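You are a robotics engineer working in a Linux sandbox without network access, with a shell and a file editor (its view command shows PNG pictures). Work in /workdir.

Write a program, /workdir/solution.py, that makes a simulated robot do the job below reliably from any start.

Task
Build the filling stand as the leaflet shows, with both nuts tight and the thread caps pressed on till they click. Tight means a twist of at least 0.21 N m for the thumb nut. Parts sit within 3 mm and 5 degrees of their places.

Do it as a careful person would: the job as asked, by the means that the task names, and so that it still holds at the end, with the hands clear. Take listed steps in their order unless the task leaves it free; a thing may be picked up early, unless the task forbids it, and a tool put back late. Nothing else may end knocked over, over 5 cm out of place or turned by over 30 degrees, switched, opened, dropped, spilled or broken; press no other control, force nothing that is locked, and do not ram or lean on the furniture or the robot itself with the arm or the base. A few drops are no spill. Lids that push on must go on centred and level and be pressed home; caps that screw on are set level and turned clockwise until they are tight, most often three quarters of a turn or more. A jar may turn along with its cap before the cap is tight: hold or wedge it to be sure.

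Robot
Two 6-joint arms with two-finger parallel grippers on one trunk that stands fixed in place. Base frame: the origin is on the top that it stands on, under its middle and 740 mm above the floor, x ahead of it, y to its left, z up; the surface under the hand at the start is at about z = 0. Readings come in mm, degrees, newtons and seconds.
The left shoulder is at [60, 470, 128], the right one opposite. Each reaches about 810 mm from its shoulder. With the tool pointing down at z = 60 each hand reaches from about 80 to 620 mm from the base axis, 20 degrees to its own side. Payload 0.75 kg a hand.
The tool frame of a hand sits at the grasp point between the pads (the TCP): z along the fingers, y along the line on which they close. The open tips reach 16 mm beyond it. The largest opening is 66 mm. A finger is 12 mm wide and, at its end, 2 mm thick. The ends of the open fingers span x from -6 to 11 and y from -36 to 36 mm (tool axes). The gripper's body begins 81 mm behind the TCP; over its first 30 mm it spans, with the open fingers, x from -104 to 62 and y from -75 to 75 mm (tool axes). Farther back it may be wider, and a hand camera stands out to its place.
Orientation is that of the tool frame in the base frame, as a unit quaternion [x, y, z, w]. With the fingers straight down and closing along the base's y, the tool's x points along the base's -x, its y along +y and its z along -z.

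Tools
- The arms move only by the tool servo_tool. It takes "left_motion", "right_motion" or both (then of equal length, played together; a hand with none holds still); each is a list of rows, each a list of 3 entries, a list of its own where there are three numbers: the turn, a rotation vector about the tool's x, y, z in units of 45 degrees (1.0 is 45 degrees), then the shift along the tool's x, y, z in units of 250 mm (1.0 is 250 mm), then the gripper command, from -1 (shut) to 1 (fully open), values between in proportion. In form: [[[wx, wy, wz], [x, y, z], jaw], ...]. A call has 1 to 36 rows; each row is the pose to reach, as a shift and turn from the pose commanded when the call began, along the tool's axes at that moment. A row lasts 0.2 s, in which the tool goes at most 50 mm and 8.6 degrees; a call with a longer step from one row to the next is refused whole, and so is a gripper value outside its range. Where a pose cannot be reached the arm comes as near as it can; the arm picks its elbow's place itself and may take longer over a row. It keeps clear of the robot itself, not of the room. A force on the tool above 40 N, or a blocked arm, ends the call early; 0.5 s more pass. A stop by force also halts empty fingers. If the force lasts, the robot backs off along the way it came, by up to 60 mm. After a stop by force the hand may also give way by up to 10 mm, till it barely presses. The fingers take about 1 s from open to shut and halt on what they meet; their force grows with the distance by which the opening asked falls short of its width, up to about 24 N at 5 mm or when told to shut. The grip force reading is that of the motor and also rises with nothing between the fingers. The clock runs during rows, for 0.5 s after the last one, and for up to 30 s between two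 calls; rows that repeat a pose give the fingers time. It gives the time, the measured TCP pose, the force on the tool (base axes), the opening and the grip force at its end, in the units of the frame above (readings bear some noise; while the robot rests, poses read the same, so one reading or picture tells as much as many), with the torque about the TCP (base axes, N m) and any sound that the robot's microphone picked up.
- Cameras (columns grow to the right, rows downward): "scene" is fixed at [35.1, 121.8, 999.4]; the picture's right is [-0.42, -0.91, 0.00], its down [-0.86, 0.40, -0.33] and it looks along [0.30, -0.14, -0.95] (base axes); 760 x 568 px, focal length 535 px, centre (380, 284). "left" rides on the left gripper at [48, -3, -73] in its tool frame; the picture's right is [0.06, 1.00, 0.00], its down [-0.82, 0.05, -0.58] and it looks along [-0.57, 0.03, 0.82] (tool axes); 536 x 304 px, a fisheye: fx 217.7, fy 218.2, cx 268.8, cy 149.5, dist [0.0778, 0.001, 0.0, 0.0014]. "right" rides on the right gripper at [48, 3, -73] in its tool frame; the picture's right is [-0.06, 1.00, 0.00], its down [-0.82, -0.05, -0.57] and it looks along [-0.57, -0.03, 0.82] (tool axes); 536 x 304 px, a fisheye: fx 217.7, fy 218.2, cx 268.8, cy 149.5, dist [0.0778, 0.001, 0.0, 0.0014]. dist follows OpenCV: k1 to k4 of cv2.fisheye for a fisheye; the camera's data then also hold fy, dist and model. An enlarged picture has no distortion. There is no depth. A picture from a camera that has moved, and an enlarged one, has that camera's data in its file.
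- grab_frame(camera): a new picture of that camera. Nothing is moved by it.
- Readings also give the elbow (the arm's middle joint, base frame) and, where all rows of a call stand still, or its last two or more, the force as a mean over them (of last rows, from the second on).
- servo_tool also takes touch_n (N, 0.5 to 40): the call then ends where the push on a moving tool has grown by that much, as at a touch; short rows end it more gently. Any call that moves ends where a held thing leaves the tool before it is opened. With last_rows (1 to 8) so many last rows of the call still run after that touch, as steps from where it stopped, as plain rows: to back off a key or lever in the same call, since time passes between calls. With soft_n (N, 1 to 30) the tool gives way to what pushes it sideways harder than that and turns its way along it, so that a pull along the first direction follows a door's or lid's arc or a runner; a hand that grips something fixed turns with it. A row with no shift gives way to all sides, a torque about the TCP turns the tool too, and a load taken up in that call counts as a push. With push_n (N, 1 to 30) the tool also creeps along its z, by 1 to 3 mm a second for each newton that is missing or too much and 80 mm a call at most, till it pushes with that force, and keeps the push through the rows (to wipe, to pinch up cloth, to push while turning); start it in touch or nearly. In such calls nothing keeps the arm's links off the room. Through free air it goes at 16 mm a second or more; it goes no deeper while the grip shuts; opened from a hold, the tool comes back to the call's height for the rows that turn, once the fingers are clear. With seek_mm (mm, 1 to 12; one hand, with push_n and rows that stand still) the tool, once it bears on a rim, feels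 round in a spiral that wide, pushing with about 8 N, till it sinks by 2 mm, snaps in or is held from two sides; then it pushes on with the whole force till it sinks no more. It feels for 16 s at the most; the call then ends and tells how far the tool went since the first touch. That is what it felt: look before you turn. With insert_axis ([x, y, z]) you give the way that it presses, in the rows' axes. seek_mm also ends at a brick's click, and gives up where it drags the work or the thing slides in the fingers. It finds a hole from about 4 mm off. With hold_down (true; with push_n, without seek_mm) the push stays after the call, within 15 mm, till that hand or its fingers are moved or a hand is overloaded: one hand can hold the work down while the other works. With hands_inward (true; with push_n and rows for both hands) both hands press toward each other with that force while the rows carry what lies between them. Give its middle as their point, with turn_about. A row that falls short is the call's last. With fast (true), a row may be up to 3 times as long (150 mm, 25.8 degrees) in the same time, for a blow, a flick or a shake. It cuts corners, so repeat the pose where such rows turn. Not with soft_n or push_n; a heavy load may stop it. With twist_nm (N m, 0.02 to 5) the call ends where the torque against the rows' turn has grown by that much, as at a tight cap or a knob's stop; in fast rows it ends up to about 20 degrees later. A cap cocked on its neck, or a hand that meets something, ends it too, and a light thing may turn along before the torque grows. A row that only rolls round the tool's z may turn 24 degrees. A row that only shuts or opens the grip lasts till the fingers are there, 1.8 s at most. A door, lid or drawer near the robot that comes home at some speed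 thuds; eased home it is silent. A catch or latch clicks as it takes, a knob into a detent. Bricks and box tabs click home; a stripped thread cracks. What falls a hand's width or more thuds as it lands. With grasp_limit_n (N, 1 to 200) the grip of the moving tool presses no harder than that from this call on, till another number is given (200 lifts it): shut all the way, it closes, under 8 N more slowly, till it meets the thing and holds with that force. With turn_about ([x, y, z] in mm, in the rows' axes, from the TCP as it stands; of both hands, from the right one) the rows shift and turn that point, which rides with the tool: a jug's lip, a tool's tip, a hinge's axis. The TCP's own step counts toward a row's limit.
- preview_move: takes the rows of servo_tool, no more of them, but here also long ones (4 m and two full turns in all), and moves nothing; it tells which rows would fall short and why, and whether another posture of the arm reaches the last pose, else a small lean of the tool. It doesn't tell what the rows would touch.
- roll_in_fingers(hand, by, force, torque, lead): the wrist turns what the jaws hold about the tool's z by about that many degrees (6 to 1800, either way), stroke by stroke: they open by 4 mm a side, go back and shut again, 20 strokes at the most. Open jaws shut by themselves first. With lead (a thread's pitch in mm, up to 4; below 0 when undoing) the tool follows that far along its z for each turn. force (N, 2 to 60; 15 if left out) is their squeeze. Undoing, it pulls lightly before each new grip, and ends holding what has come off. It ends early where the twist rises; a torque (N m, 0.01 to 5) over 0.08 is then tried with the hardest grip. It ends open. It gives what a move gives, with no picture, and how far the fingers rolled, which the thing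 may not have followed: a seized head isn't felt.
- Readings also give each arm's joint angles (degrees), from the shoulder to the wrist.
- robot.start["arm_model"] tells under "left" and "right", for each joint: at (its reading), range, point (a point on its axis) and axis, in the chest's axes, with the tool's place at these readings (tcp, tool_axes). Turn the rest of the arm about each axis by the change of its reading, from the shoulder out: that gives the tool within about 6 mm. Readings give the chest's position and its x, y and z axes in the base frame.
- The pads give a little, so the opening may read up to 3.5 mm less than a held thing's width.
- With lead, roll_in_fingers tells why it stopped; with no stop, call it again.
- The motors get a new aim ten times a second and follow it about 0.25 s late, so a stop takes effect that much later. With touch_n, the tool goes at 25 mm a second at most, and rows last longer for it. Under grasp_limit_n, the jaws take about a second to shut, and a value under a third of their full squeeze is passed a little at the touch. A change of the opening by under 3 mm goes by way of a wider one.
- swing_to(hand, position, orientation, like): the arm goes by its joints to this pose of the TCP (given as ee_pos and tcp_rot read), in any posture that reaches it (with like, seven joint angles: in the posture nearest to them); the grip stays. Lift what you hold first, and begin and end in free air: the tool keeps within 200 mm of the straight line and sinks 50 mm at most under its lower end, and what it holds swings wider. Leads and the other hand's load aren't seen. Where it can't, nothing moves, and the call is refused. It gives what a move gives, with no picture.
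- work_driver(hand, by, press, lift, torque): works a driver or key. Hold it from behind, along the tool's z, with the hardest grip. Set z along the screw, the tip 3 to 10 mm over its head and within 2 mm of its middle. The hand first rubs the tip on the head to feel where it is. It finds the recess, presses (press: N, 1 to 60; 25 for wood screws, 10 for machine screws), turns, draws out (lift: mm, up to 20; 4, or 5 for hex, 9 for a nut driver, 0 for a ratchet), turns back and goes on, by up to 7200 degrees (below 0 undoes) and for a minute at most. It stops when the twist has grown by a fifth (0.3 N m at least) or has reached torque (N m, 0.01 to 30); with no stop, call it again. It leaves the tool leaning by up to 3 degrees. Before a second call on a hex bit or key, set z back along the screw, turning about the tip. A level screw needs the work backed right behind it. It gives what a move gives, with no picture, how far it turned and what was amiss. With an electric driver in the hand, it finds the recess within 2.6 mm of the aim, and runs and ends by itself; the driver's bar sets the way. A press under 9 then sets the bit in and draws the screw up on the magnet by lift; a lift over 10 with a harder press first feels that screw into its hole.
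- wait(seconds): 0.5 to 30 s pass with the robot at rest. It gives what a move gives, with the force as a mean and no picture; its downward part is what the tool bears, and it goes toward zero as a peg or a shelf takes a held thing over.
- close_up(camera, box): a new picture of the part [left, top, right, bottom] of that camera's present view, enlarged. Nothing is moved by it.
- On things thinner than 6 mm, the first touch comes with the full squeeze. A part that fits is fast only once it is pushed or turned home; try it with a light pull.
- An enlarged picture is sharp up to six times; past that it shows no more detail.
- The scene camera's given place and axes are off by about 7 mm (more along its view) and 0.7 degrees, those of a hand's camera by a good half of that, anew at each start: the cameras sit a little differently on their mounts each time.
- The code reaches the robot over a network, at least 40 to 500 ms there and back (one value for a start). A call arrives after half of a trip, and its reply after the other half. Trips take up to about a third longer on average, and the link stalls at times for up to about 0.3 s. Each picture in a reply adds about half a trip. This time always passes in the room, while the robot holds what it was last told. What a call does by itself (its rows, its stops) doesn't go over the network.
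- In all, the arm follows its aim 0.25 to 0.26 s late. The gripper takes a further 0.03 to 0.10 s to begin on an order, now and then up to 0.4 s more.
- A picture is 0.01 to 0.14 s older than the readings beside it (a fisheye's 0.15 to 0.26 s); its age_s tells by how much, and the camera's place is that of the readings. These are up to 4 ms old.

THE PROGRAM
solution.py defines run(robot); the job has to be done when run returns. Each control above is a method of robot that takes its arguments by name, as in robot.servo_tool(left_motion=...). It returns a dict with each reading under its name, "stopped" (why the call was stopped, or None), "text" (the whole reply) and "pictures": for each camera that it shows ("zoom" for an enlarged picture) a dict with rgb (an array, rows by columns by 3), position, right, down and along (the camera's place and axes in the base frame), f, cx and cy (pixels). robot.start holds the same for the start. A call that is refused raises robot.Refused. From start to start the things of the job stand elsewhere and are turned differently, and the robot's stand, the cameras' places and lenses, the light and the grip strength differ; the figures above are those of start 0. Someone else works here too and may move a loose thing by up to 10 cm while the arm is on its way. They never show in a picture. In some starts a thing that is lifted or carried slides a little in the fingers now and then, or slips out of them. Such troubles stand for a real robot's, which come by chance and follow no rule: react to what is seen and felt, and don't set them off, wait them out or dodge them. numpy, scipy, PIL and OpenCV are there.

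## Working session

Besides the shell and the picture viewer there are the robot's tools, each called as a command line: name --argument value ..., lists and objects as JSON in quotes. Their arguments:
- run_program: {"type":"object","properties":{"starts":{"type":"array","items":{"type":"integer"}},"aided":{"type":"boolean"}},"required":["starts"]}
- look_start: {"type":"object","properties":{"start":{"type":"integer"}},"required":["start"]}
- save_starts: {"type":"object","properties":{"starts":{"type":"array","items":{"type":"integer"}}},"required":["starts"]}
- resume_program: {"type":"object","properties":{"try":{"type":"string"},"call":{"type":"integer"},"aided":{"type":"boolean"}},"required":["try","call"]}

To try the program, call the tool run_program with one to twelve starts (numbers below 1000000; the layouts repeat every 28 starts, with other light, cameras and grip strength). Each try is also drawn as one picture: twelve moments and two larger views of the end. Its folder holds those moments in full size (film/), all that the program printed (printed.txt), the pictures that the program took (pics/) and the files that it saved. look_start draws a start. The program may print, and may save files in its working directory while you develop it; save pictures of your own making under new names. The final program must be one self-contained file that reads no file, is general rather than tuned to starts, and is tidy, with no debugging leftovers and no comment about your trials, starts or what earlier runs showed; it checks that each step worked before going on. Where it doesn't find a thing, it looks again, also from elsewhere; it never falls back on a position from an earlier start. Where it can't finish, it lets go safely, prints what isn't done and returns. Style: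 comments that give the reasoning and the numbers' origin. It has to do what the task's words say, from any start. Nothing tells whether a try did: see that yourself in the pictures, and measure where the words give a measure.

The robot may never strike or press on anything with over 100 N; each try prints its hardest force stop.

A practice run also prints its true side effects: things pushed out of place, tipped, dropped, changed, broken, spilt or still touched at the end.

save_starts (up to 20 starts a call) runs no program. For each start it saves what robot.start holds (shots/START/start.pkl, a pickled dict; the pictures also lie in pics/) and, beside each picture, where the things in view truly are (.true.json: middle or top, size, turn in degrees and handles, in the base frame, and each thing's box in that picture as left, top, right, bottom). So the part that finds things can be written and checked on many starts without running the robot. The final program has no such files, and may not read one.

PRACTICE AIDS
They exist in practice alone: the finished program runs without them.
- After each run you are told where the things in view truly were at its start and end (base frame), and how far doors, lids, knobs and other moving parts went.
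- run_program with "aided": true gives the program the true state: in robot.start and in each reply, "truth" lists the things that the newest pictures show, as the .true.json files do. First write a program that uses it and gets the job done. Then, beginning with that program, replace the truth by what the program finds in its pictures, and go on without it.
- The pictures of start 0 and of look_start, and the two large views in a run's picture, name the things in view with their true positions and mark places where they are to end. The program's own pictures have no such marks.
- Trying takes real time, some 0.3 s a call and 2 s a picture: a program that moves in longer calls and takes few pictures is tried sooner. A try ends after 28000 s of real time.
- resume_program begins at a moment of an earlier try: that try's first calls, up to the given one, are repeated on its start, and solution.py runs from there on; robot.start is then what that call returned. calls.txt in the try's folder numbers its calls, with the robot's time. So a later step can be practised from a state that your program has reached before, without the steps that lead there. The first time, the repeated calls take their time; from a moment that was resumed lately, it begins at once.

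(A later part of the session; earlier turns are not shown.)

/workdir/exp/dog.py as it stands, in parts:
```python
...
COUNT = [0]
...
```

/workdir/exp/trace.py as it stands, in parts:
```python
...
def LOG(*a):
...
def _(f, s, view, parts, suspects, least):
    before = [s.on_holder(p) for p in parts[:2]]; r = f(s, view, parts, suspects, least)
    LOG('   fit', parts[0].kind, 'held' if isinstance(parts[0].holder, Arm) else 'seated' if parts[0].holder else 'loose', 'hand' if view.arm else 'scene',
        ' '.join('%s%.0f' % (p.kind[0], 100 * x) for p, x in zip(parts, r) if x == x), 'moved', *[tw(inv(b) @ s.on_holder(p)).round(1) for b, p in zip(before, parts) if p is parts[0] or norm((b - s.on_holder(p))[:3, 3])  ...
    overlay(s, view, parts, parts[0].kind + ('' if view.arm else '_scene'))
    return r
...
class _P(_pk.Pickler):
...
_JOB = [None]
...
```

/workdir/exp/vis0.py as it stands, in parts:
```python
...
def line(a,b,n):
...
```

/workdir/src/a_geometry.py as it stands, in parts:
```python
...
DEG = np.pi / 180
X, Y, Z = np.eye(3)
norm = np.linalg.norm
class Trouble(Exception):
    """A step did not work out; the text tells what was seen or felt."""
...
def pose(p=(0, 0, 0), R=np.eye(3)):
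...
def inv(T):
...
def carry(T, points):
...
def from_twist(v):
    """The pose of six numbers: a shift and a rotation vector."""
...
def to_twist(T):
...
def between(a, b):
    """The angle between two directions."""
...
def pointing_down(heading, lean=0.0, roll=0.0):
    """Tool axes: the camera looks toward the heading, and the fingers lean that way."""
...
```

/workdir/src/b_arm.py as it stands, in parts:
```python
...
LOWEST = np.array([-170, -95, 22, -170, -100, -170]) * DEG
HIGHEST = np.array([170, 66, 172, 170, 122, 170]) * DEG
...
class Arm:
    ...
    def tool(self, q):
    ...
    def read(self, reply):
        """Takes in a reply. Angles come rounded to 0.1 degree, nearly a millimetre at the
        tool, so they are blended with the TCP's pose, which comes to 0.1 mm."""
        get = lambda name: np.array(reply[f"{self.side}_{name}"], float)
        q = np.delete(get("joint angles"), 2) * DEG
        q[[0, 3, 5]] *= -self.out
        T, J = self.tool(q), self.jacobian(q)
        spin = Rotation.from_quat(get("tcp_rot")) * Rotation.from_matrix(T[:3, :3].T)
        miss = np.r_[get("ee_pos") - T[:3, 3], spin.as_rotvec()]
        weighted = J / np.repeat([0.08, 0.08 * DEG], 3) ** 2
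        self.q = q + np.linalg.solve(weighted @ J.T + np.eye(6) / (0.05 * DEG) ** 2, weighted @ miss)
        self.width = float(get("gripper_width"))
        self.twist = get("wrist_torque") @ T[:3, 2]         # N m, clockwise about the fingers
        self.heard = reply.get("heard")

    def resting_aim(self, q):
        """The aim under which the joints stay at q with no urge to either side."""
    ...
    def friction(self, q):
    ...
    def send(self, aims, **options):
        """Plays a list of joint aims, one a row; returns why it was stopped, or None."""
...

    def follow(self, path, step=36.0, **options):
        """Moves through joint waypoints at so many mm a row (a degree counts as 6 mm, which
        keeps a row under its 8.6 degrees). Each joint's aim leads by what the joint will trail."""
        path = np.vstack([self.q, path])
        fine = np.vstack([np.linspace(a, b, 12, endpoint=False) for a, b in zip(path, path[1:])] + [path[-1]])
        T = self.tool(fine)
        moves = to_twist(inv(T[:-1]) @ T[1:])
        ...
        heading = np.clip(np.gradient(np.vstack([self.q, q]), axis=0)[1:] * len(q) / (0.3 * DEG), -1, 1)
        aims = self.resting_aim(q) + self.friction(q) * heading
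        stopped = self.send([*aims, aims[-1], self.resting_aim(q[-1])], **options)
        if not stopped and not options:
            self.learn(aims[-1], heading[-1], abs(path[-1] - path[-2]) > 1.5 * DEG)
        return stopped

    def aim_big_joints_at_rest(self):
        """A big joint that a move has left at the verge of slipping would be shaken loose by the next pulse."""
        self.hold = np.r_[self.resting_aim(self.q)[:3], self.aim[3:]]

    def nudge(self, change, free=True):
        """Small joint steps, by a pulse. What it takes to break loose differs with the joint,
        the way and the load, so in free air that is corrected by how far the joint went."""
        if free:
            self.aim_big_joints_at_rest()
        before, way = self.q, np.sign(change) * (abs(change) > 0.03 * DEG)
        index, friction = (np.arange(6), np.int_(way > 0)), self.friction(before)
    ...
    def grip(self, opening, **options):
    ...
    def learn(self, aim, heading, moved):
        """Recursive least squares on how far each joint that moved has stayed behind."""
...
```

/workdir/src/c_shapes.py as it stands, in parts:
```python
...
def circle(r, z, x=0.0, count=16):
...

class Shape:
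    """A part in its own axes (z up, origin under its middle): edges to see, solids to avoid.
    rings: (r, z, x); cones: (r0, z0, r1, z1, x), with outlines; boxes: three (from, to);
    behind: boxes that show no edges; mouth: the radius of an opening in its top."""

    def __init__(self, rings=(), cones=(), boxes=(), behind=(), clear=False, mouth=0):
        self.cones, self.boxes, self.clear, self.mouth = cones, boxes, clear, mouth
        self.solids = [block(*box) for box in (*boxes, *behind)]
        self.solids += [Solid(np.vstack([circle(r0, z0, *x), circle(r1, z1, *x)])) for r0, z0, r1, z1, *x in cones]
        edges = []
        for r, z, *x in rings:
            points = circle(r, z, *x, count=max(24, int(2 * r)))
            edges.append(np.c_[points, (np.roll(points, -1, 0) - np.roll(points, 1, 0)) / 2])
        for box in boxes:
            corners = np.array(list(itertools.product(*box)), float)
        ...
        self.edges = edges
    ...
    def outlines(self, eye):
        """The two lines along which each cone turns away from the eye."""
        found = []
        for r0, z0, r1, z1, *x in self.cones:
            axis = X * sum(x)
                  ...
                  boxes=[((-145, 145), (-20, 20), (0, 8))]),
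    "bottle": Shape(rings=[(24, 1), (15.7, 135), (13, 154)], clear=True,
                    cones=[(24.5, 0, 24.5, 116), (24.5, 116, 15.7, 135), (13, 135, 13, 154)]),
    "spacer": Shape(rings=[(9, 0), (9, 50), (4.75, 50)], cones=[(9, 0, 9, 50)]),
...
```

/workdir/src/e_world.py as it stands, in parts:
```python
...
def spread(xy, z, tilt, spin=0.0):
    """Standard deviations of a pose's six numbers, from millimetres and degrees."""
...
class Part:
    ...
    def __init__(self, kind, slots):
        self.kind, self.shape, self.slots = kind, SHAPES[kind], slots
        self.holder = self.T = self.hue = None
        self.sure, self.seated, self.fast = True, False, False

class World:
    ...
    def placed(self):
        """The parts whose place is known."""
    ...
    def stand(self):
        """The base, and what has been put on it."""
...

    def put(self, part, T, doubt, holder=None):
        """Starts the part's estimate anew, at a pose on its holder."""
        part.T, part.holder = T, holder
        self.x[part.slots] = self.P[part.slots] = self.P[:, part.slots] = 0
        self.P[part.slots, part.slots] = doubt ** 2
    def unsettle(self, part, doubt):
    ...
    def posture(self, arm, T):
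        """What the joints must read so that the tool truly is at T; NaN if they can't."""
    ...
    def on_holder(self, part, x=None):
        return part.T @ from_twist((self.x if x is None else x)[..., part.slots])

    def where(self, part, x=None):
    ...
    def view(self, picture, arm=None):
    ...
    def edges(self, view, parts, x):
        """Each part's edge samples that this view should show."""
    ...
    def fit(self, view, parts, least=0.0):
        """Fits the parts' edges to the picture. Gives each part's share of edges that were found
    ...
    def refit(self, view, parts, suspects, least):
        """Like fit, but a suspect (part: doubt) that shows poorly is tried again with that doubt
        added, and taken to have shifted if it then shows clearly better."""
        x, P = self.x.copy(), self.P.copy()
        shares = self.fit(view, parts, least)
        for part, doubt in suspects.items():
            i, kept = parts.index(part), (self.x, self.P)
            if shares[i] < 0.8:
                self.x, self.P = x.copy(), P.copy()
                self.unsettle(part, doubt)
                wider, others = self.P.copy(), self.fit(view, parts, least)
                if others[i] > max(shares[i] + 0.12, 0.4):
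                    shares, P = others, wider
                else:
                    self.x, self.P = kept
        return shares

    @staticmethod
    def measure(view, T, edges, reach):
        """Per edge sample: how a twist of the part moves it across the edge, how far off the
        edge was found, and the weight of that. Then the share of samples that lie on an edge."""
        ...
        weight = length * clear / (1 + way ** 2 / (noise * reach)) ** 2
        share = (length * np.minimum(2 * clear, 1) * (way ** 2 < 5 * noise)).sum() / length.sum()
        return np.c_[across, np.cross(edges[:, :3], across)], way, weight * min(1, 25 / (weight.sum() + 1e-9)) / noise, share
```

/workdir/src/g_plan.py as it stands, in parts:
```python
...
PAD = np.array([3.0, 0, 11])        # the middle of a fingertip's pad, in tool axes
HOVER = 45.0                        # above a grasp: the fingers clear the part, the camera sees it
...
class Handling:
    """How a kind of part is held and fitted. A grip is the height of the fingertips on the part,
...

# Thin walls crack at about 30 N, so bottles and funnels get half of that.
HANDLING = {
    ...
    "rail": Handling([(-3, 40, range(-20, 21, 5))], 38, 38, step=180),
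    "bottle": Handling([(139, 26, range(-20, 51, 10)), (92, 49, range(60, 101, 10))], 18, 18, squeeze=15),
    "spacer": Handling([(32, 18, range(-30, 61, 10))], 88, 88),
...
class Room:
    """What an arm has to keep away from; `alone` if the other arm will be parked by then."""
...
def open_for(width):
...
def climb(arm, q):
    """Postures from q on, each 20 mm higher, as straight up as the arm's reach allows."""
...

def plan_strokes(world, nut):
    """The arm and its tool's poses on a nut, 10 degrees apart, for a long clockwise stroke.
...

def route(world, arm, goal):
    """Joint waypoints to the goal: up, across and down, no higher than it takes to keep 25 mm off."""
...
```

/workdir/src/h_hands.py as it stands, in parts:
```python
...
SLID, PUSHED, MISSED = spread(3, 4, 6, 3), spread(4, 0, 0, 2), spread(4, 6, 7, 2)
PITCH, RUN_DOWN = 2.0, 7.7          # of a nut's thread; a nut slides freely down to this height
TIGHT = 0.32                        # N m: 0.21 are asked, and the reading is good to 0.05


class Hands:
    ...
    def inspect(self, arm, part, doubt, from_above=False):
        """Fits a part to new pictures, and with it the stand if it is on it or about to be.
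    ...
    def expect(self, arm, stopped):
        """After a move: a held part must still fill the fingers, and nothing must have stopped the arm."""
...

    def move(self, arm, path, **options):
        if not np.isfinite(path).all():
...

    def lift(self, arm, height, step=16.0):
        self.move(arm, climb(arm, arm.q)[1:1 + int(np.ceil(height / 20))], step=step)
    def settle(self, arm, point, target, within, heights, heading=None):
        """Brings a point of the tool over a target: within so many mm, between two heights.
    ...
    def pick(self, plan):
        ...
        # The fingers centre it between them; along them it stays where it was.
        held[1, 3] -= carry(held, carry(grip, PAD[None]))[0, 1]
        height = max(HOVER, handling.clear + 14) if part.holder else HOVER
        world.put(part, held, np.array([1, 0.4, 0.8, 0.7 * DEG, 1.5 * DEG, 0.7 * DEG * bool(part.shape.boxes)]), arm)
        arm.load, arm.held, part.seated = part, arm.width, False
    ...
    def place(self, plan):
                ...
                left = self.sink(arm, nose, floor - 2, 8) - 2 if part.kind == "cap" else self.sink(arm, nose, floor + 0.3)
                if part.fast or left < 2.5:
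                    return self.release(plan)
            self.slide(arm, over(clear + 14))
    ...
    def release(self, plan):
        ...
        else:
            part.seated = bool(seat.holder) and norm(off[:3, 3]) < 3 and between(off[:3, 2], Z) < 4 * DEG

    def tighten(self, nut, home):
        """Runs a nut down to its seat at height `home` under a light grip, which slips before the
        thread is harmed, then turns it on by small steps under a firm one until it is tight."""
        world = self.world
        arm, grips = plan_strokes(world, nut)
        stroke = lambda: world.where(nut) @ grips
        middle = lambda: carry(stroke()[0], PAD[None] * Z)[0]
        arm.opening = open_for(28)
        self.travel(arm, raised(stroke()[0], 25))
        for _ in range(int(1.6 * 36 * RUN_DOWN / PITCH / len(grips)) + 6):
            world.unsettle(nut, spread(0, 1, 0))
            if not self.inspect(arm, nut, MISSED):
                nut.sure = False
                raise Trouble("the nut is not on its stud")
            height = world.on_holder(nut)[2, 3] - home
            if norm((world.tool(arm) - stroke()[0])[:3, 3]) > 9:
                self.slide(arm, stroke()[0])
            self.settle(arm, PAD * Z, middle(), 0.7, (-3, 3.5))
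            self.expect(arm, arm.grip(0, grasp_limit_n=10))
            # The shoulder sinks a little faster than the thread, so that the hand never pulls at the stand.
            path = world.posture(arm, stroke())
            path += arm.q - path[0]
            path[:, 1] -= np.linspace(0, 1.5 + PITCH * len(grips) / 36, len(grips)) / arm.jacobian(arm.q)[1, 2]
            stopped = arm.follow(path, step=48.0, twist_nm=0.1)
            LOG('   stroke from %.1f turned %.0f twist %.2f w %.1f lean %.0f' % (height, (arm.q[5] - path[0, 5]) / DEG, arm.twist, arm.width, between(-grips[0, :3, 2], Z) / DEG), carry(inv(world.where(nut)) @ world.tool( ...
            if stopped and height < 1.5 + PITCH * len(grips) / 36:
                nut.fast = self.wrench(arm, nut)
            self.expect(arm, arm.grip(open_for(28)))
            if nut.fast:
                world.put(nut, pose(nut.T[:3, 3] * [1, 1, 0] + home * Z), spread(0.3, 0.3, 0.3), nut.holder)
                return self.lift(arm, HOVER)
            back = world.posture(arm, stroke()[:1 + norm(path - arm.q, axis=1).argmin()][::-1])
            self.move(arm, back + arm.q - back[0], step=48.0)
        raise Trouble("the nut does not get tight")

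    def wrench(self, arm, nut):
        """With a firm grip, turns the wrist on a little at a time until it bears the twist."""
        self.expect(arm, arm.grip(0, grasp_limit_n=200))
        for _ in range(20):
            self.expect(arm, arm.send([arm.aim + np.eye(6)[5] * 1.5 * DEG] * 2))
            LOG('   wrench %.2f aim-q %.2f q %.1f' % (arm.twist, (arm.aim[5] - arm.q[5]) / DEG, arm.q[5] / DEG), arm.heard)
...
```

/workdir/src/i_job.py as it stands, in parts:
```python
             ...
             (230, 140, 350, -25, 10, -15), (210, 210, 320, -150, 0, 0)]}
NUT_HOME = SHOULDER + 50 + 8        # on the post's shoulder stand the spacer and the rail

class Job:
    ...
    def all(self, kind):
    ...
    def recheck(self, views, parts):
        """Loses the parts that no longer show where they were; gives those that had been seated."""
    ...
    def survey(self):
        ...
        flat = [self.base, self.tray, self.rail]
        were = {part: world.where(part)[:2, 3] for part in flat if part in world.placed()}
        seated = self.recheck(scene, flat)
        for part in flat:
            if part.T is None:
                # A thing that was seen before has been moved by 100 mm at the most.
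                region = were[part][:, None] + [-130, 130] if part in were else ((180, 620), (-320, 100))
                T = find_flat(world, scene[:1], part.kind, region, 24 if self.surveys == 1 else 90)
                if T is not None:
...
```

View /workdir/tmp/m.png

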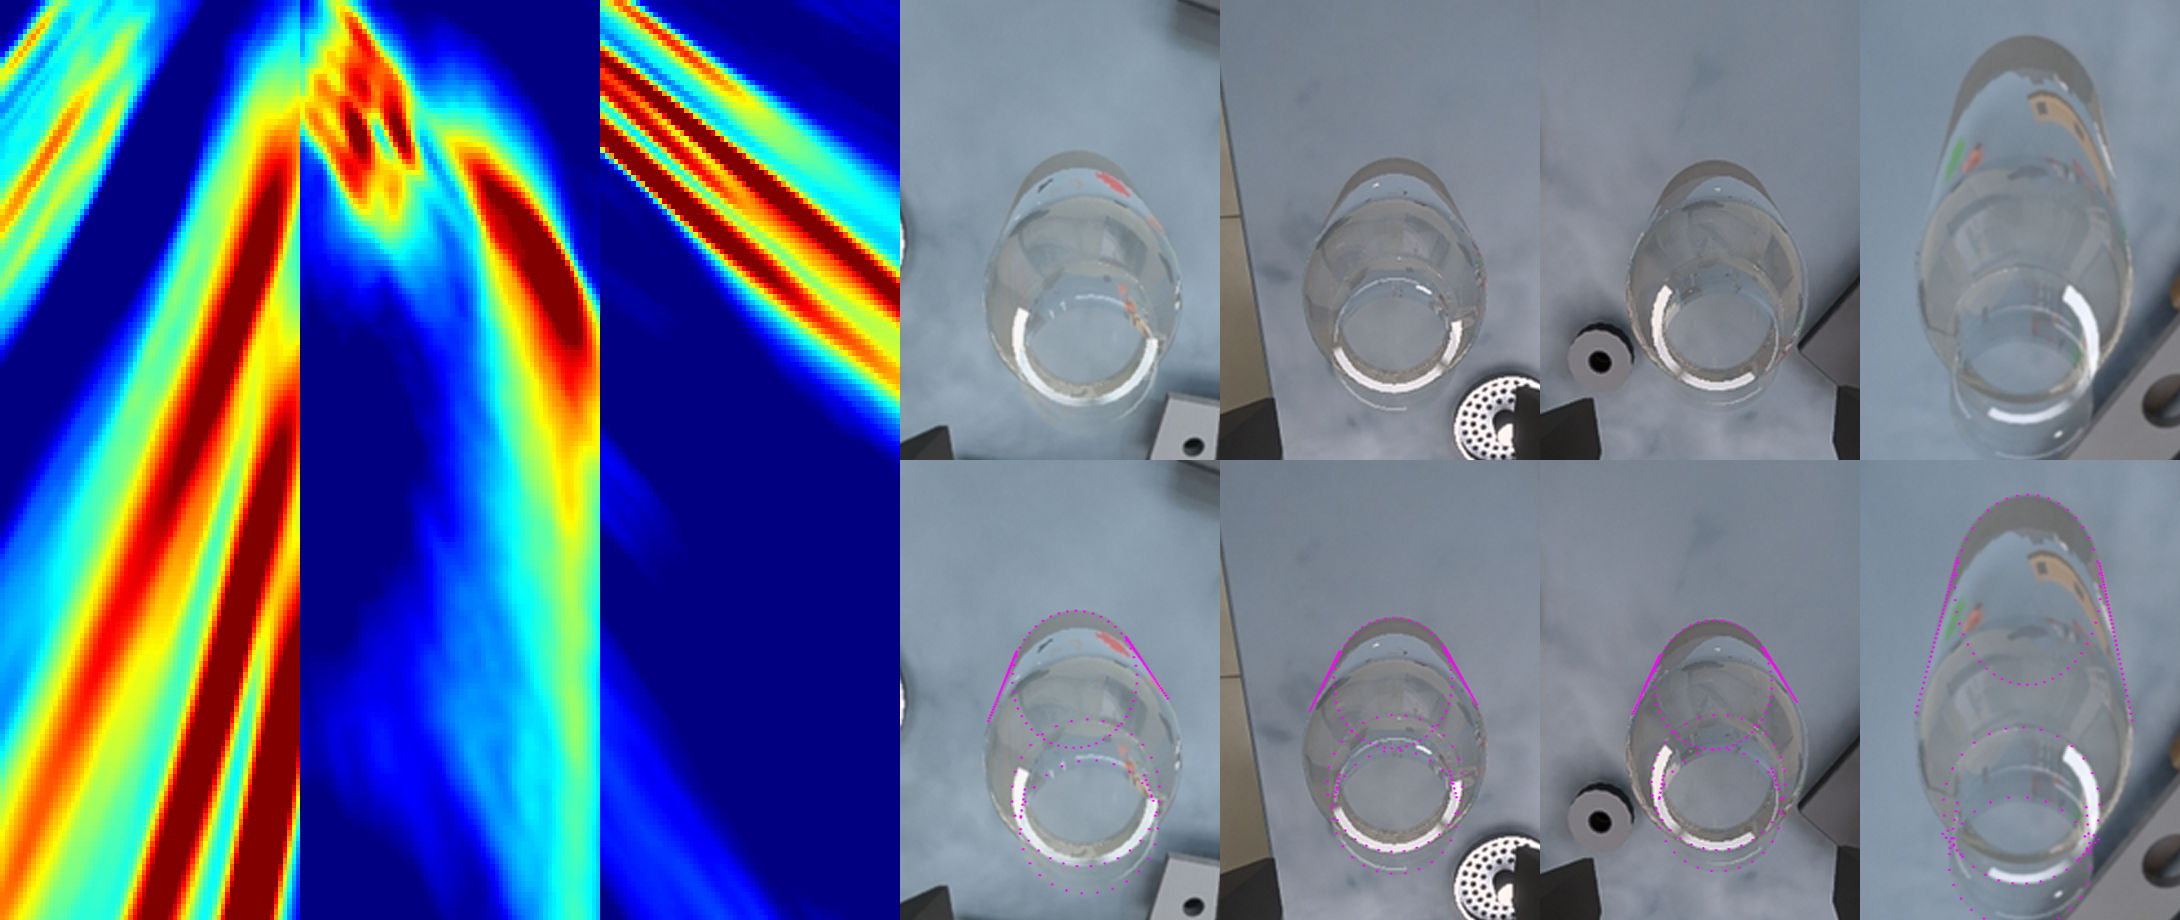

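```bash
cd /workdir; cat > tmp/ed.py <<'E'
def sub(f,a,b):
    f={'B':'src/b_arm.py','C':'src/c_shapes.py','D':'src/d_view.py','E':'src/e_world.py','F':'src/f_find.py','G':'src/g_plan.py','H':'src/h_hands.py','I':'src/i_job.py','T':'exp/trace.py'}.get(f,f)
    s=open('/workdir/'+f).read(); assert s.count(a)==1,(f,s.count(a),a[:80]); open('/workdir/'+f,'w').write(s.replace(a,b))
def cut(f,a,z,b):
    """replaces from a up to (not including) z; z='' means to the end"""
    g={'B':'src/b_arm.py','C':'src/c_shapes.py','D':'src/d_view.py','E':'src/e_world.py','F':'src/f_find.py','G':'src/g_plan.py','H':'src/h_hands.py','I':'src/i_job.py','T':'exp/trace.py'}.get(f,f)
    s=open('/workdir/'+g).read(); assert s.count(a)==1,(f,s.count(a),a[:80]); i=s.index(a); j=s.index(z,i+1) if z else len(s); open('/workdir/'+g,'w').write(s[:i]+b+s[j:])
E
cp -r src tmp/src_012; python3 - <<'E'
exec(open('/workdir/tmp/ed.py').read())
# --- bottle model
sub('C','''    behind: boxes that show no edges; mouth: the radius of an opening in its top."""

    def __init__(self, rings=(), cones=(), boxes=(), behind=(), clear=False, mouth=0):
        self.cones, self.boxes, self.clear, self.mouth = cones, boxes, clear, mouth
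''','''    behind: boxes that show no edges; mouth: the radius of an opening in its top. A clear part has
    folds: rings (r, z) that show only as its outline, with the degrees by which the faces below and above look up."""

    def __init__(self, rings=(), cones=(), boxes=(), behind=(), folds=(), mouth=0):
        self.cones, self.boxes, self.folds, self.clear, self.mouth = cones, boxes, folds, bool(folds), mouth
''')
sub('C','''        edges = []
        for r, z, *x in rings:
            points = circle(r, z, *x, count=max(24, int(2 * r)))
            edges.append(np.c_[points, (np.roll(points, -1, 0) - np.roll(points, 1, 0)) / 2])
''','''        edges = [ring(*numbers) for numbers in rings]
''')
sub('C','''class Shape:''','''def ring(r, z, x=0.0):
    points = circle(r, z, x, count=max(24, int(2 * r)))
    return np.c_[points, (np.roll(points, -1, 0) - np.roll(points, 1, 0)) / 2]


class Shape:''')
sub('C','''        """The two lines along which each cone turns away from the eye."""
        found = []
''','''        """The lines along which the cones and folds turn away from the eye."""
        found = []
        for r, z, *faces in self.folds:
            edge = ring(r, z)
            facing = [(edge[:, :2] @ eye[:2] / r - r) * np.cos(up * DEG) + (eye[2] - z) * np.sin(up * DEG) for up in faces]
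            found.append(edge[facing[0] * facing[1] < 0])
''')
sub('C','''    "bottle": Shape(rings=[(24, 1), (15.7, 135), (13, 154)], clear=True,
                    cones=[(24.5, 0, 24.5, 116), (24.5, 116, 15.7, 135), (13, 135, 13, 154)]),''',
'''    "bottle": Shape(rings=[(12.6, 129), (15.8, 135), (13.3, 153)], folds=[(24, 1, -90, 0), (24.2, 114, 0, 35)],
                    cones=[(24.5, 0, 24.5, 114), (24.2, 114, 14, 130), (13.2, 135, 13.2, 154)]),''')
# --- pivot
sub('E','''        self.holder = self.T = self.hue = None
''','''        self.holder = self.T = self.hue = self.pivot = None
''')
sub('E','''    def put(self, part, T, doubt, holder=None):
        """Starts the part's estimate anew, at a pose on its holder."""
        part.T, part.holder = T, holder
''','''    def put(self, part, T, doubt, holder=None, pivot=np.zeros(3)):
        """Starts the part's estimate anew, at a pose on its holder; if it tilts, then about the pivot."""
        part.T, part.holder, part.pivot = T, holder, pivot
''')
sub('E','''        return part.T @ from_twist((self.x if x is None else x)[..., part.slots])''',
'''        return part.T @ pose(part.pivot) @ from_twist((self.x if x is None else x)[..., part.slots]) @ pose(-part.pivot)''')
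cut('E','''        x, P = self.x.copy(), self.P.copy()
        shares = self.fit(view, parts, least)''','''    @staticmethod''','''        x, P = self.x.copy(), self.P.copy()
        shares = self.fit(view, parts, least)
        for part, doubt in suspects.items():
            # The base hardly shows once it is built on, so tray and rail speak for it too.
            own = np.array([p is part or (p.holder is part and bool(p.shape.boxes)) for p in parts])
            mean = lambda shares: np.nansum(shares[own]) / max(np.isfinite(shares[own]).sum(), 1)
            if 0 < mean(shares) < 0.8:
                kept, self.x, self.P = (self.x, self.P), x.copy(), P.copy()
                self.unsettle(part, doubt)
                wider, others = self.P.copy(), self.fit(view, parts, least)
                if mean(others) > max(mean(shares) + 0.12, 0.4):
                    shares, P = others, wider
                else:
                    self.x, self.P = kept
        return shares

''')
sub('E','''        share = (length * np.minimum(2 * clear, 1) * (way ** 2 < 5 * noise)).sum() / length.sum()''','''        share = (length * np.minimum(2 * clear, 1) * (way ** 2 < 5 * noise)).sum() / length.sum() + 1e-6''')
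# --- arm
sub('B','''        self.twist = get("wrist_torque") @ T[:3, 2]         # N m, clockwise about the fingers''','''        self.twist = -get("wrist_torque") @ T[:3, 2]        # N m, against a clockwise turn''')
sub('B','''        aims = self.resting_aim(q) + self.friction(q) * heading
        stopped = self.send([*aims, aims[-1], self.resting_aim(q[-1])], **options)
        if not stopped and not options:
            self.learn(aims[-1], heading[-1], abs(path[-1] - path[-2]) > 1.5 * DEG)
        return stopped
''','''        aims = self.resting_aim(q) + self.friction(q) * heading
        rows = []
        for a, b in zip([self.aim, *aims], aims):        # where a lead changes sides, a row may get too long
            shift, spin = norm(to_twist(inv(self.tool(a)) @ self.tool(b)).reshape(2, 3), axis=1)
            rows += list(np.linspace(a, b, 2 + int(max(shift / 47, spin / (8.2 * DEG))))[1:])
        stopped = self.send([*rows, aims[-1], self.resting_aim(q[-1])])
        if not stopped:
            self.learn(aims[-1], heading[-1], abs(path[-1] - path[-2]) > 1.5 * DEG)
        return stopped

    def roll(self, to, step, leaning=0.0, **options):
        """Turns the last joint alone, while the shoulder leans down with a share of its friction."""
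        first = np.r_[self.resting_aim(self.q)[:3], self.aim[3:5], self.q[5]]
        first[1] += leaning * self.friction(self.q)[1]
        return self.send(np.linspace(first, np.r_[first[:5], to], 2 + int(abs(to - first[5]) / step)), **options)
''')
sub('B','def follow(self, path, step=36.0, **options):','def follow(self, path, step=36.0):')
# --- plan
cut('G','def plan_strokes','def route','''NUT_GRIP = 13.5                     # the pads' middle on a nut; lower down the fingertips would meet the rail


def over_nut(world, arm, nut, lean, rolls):
    """Postures round a nut that differ in the wrist's roll alone."""
    middle = carry(world.where(nut), NUT_GRIP * Z[None])[0]
    outward = np.arctan2(*(middle - arm.shoulder)[1::-1])
    q = world.posture(arm, pose(middle, pointing_down(outward, lean)) @ pose(-PAD * Z))
    return np.c_[np.tile(q[:5], (len(rolls), 1)), rolls]


def plan_strokes(world, nut):
    """The arm, its lean and the first and last roll of a long clockwise stroke. The tool leans
    only as far as the reach demands, since the pads then have to slide up and down on the nut."""
    rolls, options = np.arange(-160, 131, 10) * DEG, []
    for arm, lean in itertools.product(world.arms, np.arange(16) * DEG):
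        q = over_nut(world, arm, nut, lean, rolls)
        if np.isfinite(q).all() and q[0, 2] > LOWEST[2] + 4 * DEG:
            runs, count = ndimage.label(Room(world, arm, [nut]).cost(q, open_for(28), 4.0) < 2)
            for stroke in (rolls[runs == run + 1] for run in range(count)):
                cost = lean / (2 * DEG) + 90 / len(stroke) + max(32 - q[0, 2] / DEG, 0) / 8
                options += [(cost, arm, lean, stroke[0], stroke[-1])] * (len(stroke) > 5)
    if not options:
        raise Trouble("no hand has room to turn the nut")
    return min(options, key=lambda option: option[0])[1:]


''')
sub('G','"bottle": Handling([(139, 26, range(-20, 51, 10)), (92, 49, range(60, 101, 10))], 18, 18, squeeze=15),','"bottle": Handling([(139, 26, range(-20, 51, 10)), (92, 49, range(60, 101, 10))], 55, 18, squeeze=15),')
sub('G','''# Thin walls crack at about 30 N, so bottles and funnels get half of that.''','''# Thin walls crack at about 30 N, so bottles and funnels get half of that. A bottle is looked at
# well above its pocket, as the pocket's rim behind it would be taken for its bottom.''')
# --- hands
cut('H','''    def move(self, arm, path, **options):''','''    def lift(''','''    def move(self, arm, path, step=36.0):
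        if not np.isfinite(path).all():
            raise Trouble(f"that is out of the {arm.side} arm's reach")
        self.expect(arm, arm.follow(path, step))

    def drive(self, arm, T):
        goal = self.world.posture(arm, T)
        self.move(arm, route(self.world, arm, goal) if np.isfinite(goal).all() else goal)

    def park(self, arm):
        """Ahead of its own foot, the arm is out of the other one's way and of the scene camera's."""
        T = pose([230, 530 * arm.out, 330], pointing_down(10 * DEG * arm.out))
        if norm((self.world.tool(arm) - T)[:3, 3]) > 30:
            self.drive(arm, T)

    def travel(self, arm, T):
        for other in self.arms:
            if other is not arm:
                self.park(other)
        self.drive(arm, T)

    def slide(self, arm, T, step=12.0):
        """Moves the tool in a straight line."""
        here = self.world.tool(arm)
        twist = to_twist(inv(here) @ T)
        shares = np.linspace(0, 1, 2 + int(norm(twist[:3]) / 20))[1:]
        self.move(arm, self.world.posture(arm, here @ from_twist(np.outer(shares, twist))), step)

''')
sub('H','''        held[1, 3] -= carry(held, carry(grip, PAD[None]))[0, 1]
''','''        pads = carry(grip, PAD[None])
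        held[1, 3] -= carry(held, pads)[0, 1]
''')
sub('H','''np.array([1, 0.4, 0.8, 0.7 * DEG, 1.5 * DEG, 0.7 * DEG * bool(part.shape.boxes)]), arm)''','''np.array([1, 0.4, 0.8, 0.7 * DEG, 1.5 * DEG, 0.7 * DEG * bool(part.shape.boxes)]), arm, pads[0])''')
sub('H','''                if part.fast or left < 2.5:
''','''                # If it is well in and stops short, it has slid in the fingers or binds, and drops home when let go.
                if part.fast or left < (2.5 if part.kind == "cap" else max(2.5, min(entry / 2, 12))):
''')
sub('H','''            part.seated = bool(seat.holder) and norm(off[:3, 3]) < 3 and between(off[:3, 2], Z) < 4 * DEG
''','''            part.seated = bool(seat.holder) and norm(off[:3, 3]) < 3 and between(off[:3, 2], Z) < 4 * DEG
            if part.seated and part.kind != "funnel":    # the seat holds it more exactly than the picture tells
                world.put(part, seat.T, SNUG, seat.holder)
''')
sub('H','''PITCH, RUN_DOWN = 2.0, 7.7          # of a nut's thread; a nut slides freely down to this height
TIGHT = 0.32                        # N m: 0.21 are asked, and the reading is good to 0.05
''','''SNUG = spread(0.5, 0.2, 0.1, 0.15)  # the play in a seat
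PITCH, RUN_DOWN = 1.25, 7.7         # of a nut's thread; a nut slides freely down to this height
TIGHT = 0.37                        # N m: the 0.21 asked, 0.07 of friction in the reading, and a margin
''')
cut('H','    def tighten(self','','''    def tighten(self, nut, home):
        """Runs a nut down to its seat at height `home` under a light grip, until the twist rises."""
        world = self.world
        arm, lean, first, last = plan_strokes(world, nut)
        start = lambda: over_nut(world, arm, nut, lean, [first])[0]
        middle = lambda: carry(world.where(nut), NUT_GRIP * Z[None])[0]
        arm.opening = open_for(28)
        self.travel(arm, world.tool(arm, climb(arm, start())[1] if start()[2] < 40 * DEG else start() - 2.5 * DEG * np.eye(6)[1]))
        for _ in range(int(1.5 * RUN_DOWN / PITCH * 360 * DEG / (last - first)) + 5):
            world.unsettle(nut, spread(0, 1.5, 0))
            if not self.inspect(arm, nut, MISSED):
                nut.sure = False
                raise Trouble("the nut is not on its stud")
            height = world.on_holder(nut)[2, 3] - home
            window = (-2.5 - np.clip(height - 1, 0, 3), 2.5)
            if norm(carry(world.tool(arm), PAD[None] * Z)[0] - middle()) > 10:
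                self.move(arm, [start()], 12.0)
            self.settle(arm, PAD * Z, middle(), 0.7, window)
            self.expect(arm, arm.grip(0, grasp_limit_n=12))
            # Until the thread has caught, the hand presses down; then it just follows more easily.
            if arm.width > 22 and arm.roll(last, 8 * DEG, 1.2 if height > RUN_DOWN - 1 else 0.5, twist_nm=0.08):
                nut.fast = arm.width > 22 and height < 3.5 and self.wrench(arm)
            LOG('   stroke from %.1f to %.0f twist %.2f w %.1f lean %.0f' % (height, arm.q[5] / DEG, arm.twist, arm.width, lean / DEG), carry(inv(world.where(nut)) @ world.tool(arm), PAD[None] * Z)[0].round(1))
            arm.opening = open_for(28)
            self.expect(arm, arm.roll(arm.q[5], DEG))
            if nut.fast:
                world.put(nut, pose(nut.T[:3, 3] * [1, 1, 0] + home * Z), SNUG, nut.holder)
                return self.lift(arm, HOVER)
            self.settle(arm, PAD * Z, middle(), 2.5, (window[0], 6))
            self.expect(arm, arm.roll(first, 20 * DEG))
        raise Trouble("the nut does not get tight")

    def wrench(self, arm):
        """With a firm grip, turns on by small steps until the nut bears the twist. That grows by
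        0.02 N m a degree; if it doesn't, the nut isn't down yet."""
        arm.grip(0, grasp_limit_n=200)
        twists = []
        while len(twists) < 18 and arm.q[5] < HIGHEST[5] - 2 * DEG and not arm.send([arm.aim + np.eye(6)[5] * 2 * DEG] * 2):
            twists.append(arm.twist)
            LOG('   wrench %.2f aim-q %.2f q %.1f' % (arm.twist, (arm.aim[5] - arm.q[5]) / DEG, arm.q[5] / DEG))
            if len(twists) > 1 and np.mean(twists[-2:]) > TIGHT:
                return True
            if len(twists) > 5 and np.mean(twists[-3:]) < TIGHT / 3:
                return False
        # A weak grip may slip a little below that mark.
        return len(twists) > 5 and np.mean(twists[-5:]) > TIGHT - 0.06
''')
sub('H','climb(arm, start())[1] if start()[2] < 40 * DEG else start() - 2.5 * DEG * np.eye(6)[1]','start() - 2.5 * DEG * np.eye(6)[1]')
sub('H','''        self.travel(arm, world.tool(arm, start() - 2.5''','''        # At full stretch the hand can rise only on the shoulder's arc.
        self.travel(arm, world.tool(arm, start() - 2.5''')
# --- job
sub('I','''        were = {part: world.where(part)[:2, 3] for part in flat if part in world.placed()}
        seated = self.recheck(scene, flat)
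''','''        were = {part: world.where(part)[:2, 3] for part in flat if part in world.placed()}
        built = self.tray.holder is self.base
        for doubt in (MOVED / 3, MOVED) * built:
            world.refit(scene[0], [part for part in world.stand() if not part.shape.clear], {self.base: doubt}, 0)
        seated = self.recheck(scene, flat[built:])
        self.base.sure = True
''')
sub('I','''NUT_HOME =''','''MOVED = spread(45, 0, 0, 9)         # by someone else
NUT_HOME =''')
# --- trace
sub('T','''    before = [s.on_holder(p) for p in parts[:2]];''','''    _os.makedirs('fits', exist_ok=True)
    if _JOB[0]:
        with open('fits/%04d.pkl' % COUNT[0], 'wb') as o:
            keep = s.clutter, s.P, view.lab, view.field, _JOB[0].hands.whole.lab; s.clutter = view.lab = view.field = None; s.P = np.float32(s.P)
            _P(o).dump((s, view, parts, suspects, least)); s.clutter, s.P, view.lab, view.field, _ = keep
    before = [s.on_holder(p) for p in parts[:2]];''')
E
cat tmp/t9.py | head -40
```

```text
exec(open('/workdir/exp/off.py').read())
_tp=try_pose
def try_pose(W,V,p,T,d,h=None):
    r=_tp(W,V,p,T,d,h)
    if not r or T[2,2]<.9: LOG.append('%s%s%s(%.0f,%.0f)'%('+' if r else '-',p.kind[:3],'~'*int(T[2,2]<.9),*carry(T,Z[None]*p.shape.height/2)[0,:2]))
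    return r
for s in sys.argv[1:]:
  run='runs/008_start'+s; C,W,V=survey(run,20); restore(W,f'tmp/cal{s}.pkl'); t0=time.process_time(); LOG=[]
  T=find_flat(W,V[:1]+V[7:10],'leaflet',np.add.outer(W.parts[2].T[:2,3]+[70,0],[0,0])+[[-60,60],[-120,120]]); L=W.add('leaflet'); W.put(L,T,spread(3,1,1,1)); W.fit(V[0],[L])
  for kind in LOOSE:
    for i in range(LOOSE[kind][0]): W.add(kind)
    find_loose(W,V[1:],kind)
  print(s,len(W.placed()),LOG,'t%.0f'%(time.process_time()-t0),np.array([p.hue for p in W.parts if p.hue])/DEG,np.array(colours_on_leaflet(W,V[1:],L) or 0)/DEG)
  pickle.dump((W.x,W.P,[(p.kind,p.T,p.hue) for p in W.parts]),open(f'tmp/w{s}.pkl','wb'))
```

```bash
cd /workdir; ls; ls src exp tmp | head -120; wc -l src/*; cat build.sh
```

```text
__pycache__
build.sh
exp
mont.py
pics
runs
shots
solution.py
src
start0
tmp
exp:
core0.py
dog.py
e1.py
e2.py
e3.py
e4.py
e5.py
e6.py
off.py
trace.py
vis0.py

src:
a_geometry.py
b_arm.py
c_shapes.py
d_view.py
e_world.py
f_find.py
g_plan.py
h_hands.py
i_job.py

tmp:
a.png
b.png
ba.py
ba0.pkl
ba1.pkl
ba3.pkl
ba9.pkl
cal0.pkl
cal1.pkl
cal11.pkl
cal12.pkl
cal15.pkl
cal18.pkl
cal2.pkl
cal3.pkl
cal4.pkl
cal6.pkl
cal7.pkl
cal8.pkl
cl0.png
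cl1.png
cl11.png
cl12.png
cl15.png
cl18.png
cl2.png
cl3.png
cl4.png
cl6.png
cl7.png
cl8.png
ed.py
em.py
g.py
lag.py
lag2.py
lag3.py
m.png
m1.png
m1.py
o1
o1.txt
o2.txt
obs.pkl
obs.py
obs2.py
p1.txt
p2.txt
src_012
t1.py
t10.py
t11.py
t12.py
t13.py
t13b.py
t14.py
t15.py
t16.py
t17.py
t18.py
t19.py
t2.py
t3.py
t4.py
t5.py
t6.py
t7.py
t8.py
t9.py
w0.pkl
w1.pkl
w11.pkl
w12.pkl
w15.pkl
w18.pkl
w2.pkl
w3.pkl
w4.pkl
w6.pkl
w7.pkl
w8.pkl
   82 src/a_geometry.py
  181 src/b_arm.py
  160 src/c_shapes.py
   70 src/d_view.py
  283 src/e_world.py
  243 src/f_find.py
  246 src/g_plan.py
  266 src/h_hands.py
  200 src/i_job.py
 1731 total
#!/bin/bash
# ./build.sh LIMIT [extra files]: dev build; ./build.sh final: the plain program
cd /workdir
if [ "$1" = final ]; then cat src/*.py > solution.py; else L=$1; shift; (cat src/*.py "$@"; echo "DOG_LIMIT=$L"; cat exp/dog.py) > solution.py; fi
python3 -m py_compile solution.py && wc -l solution.py
```

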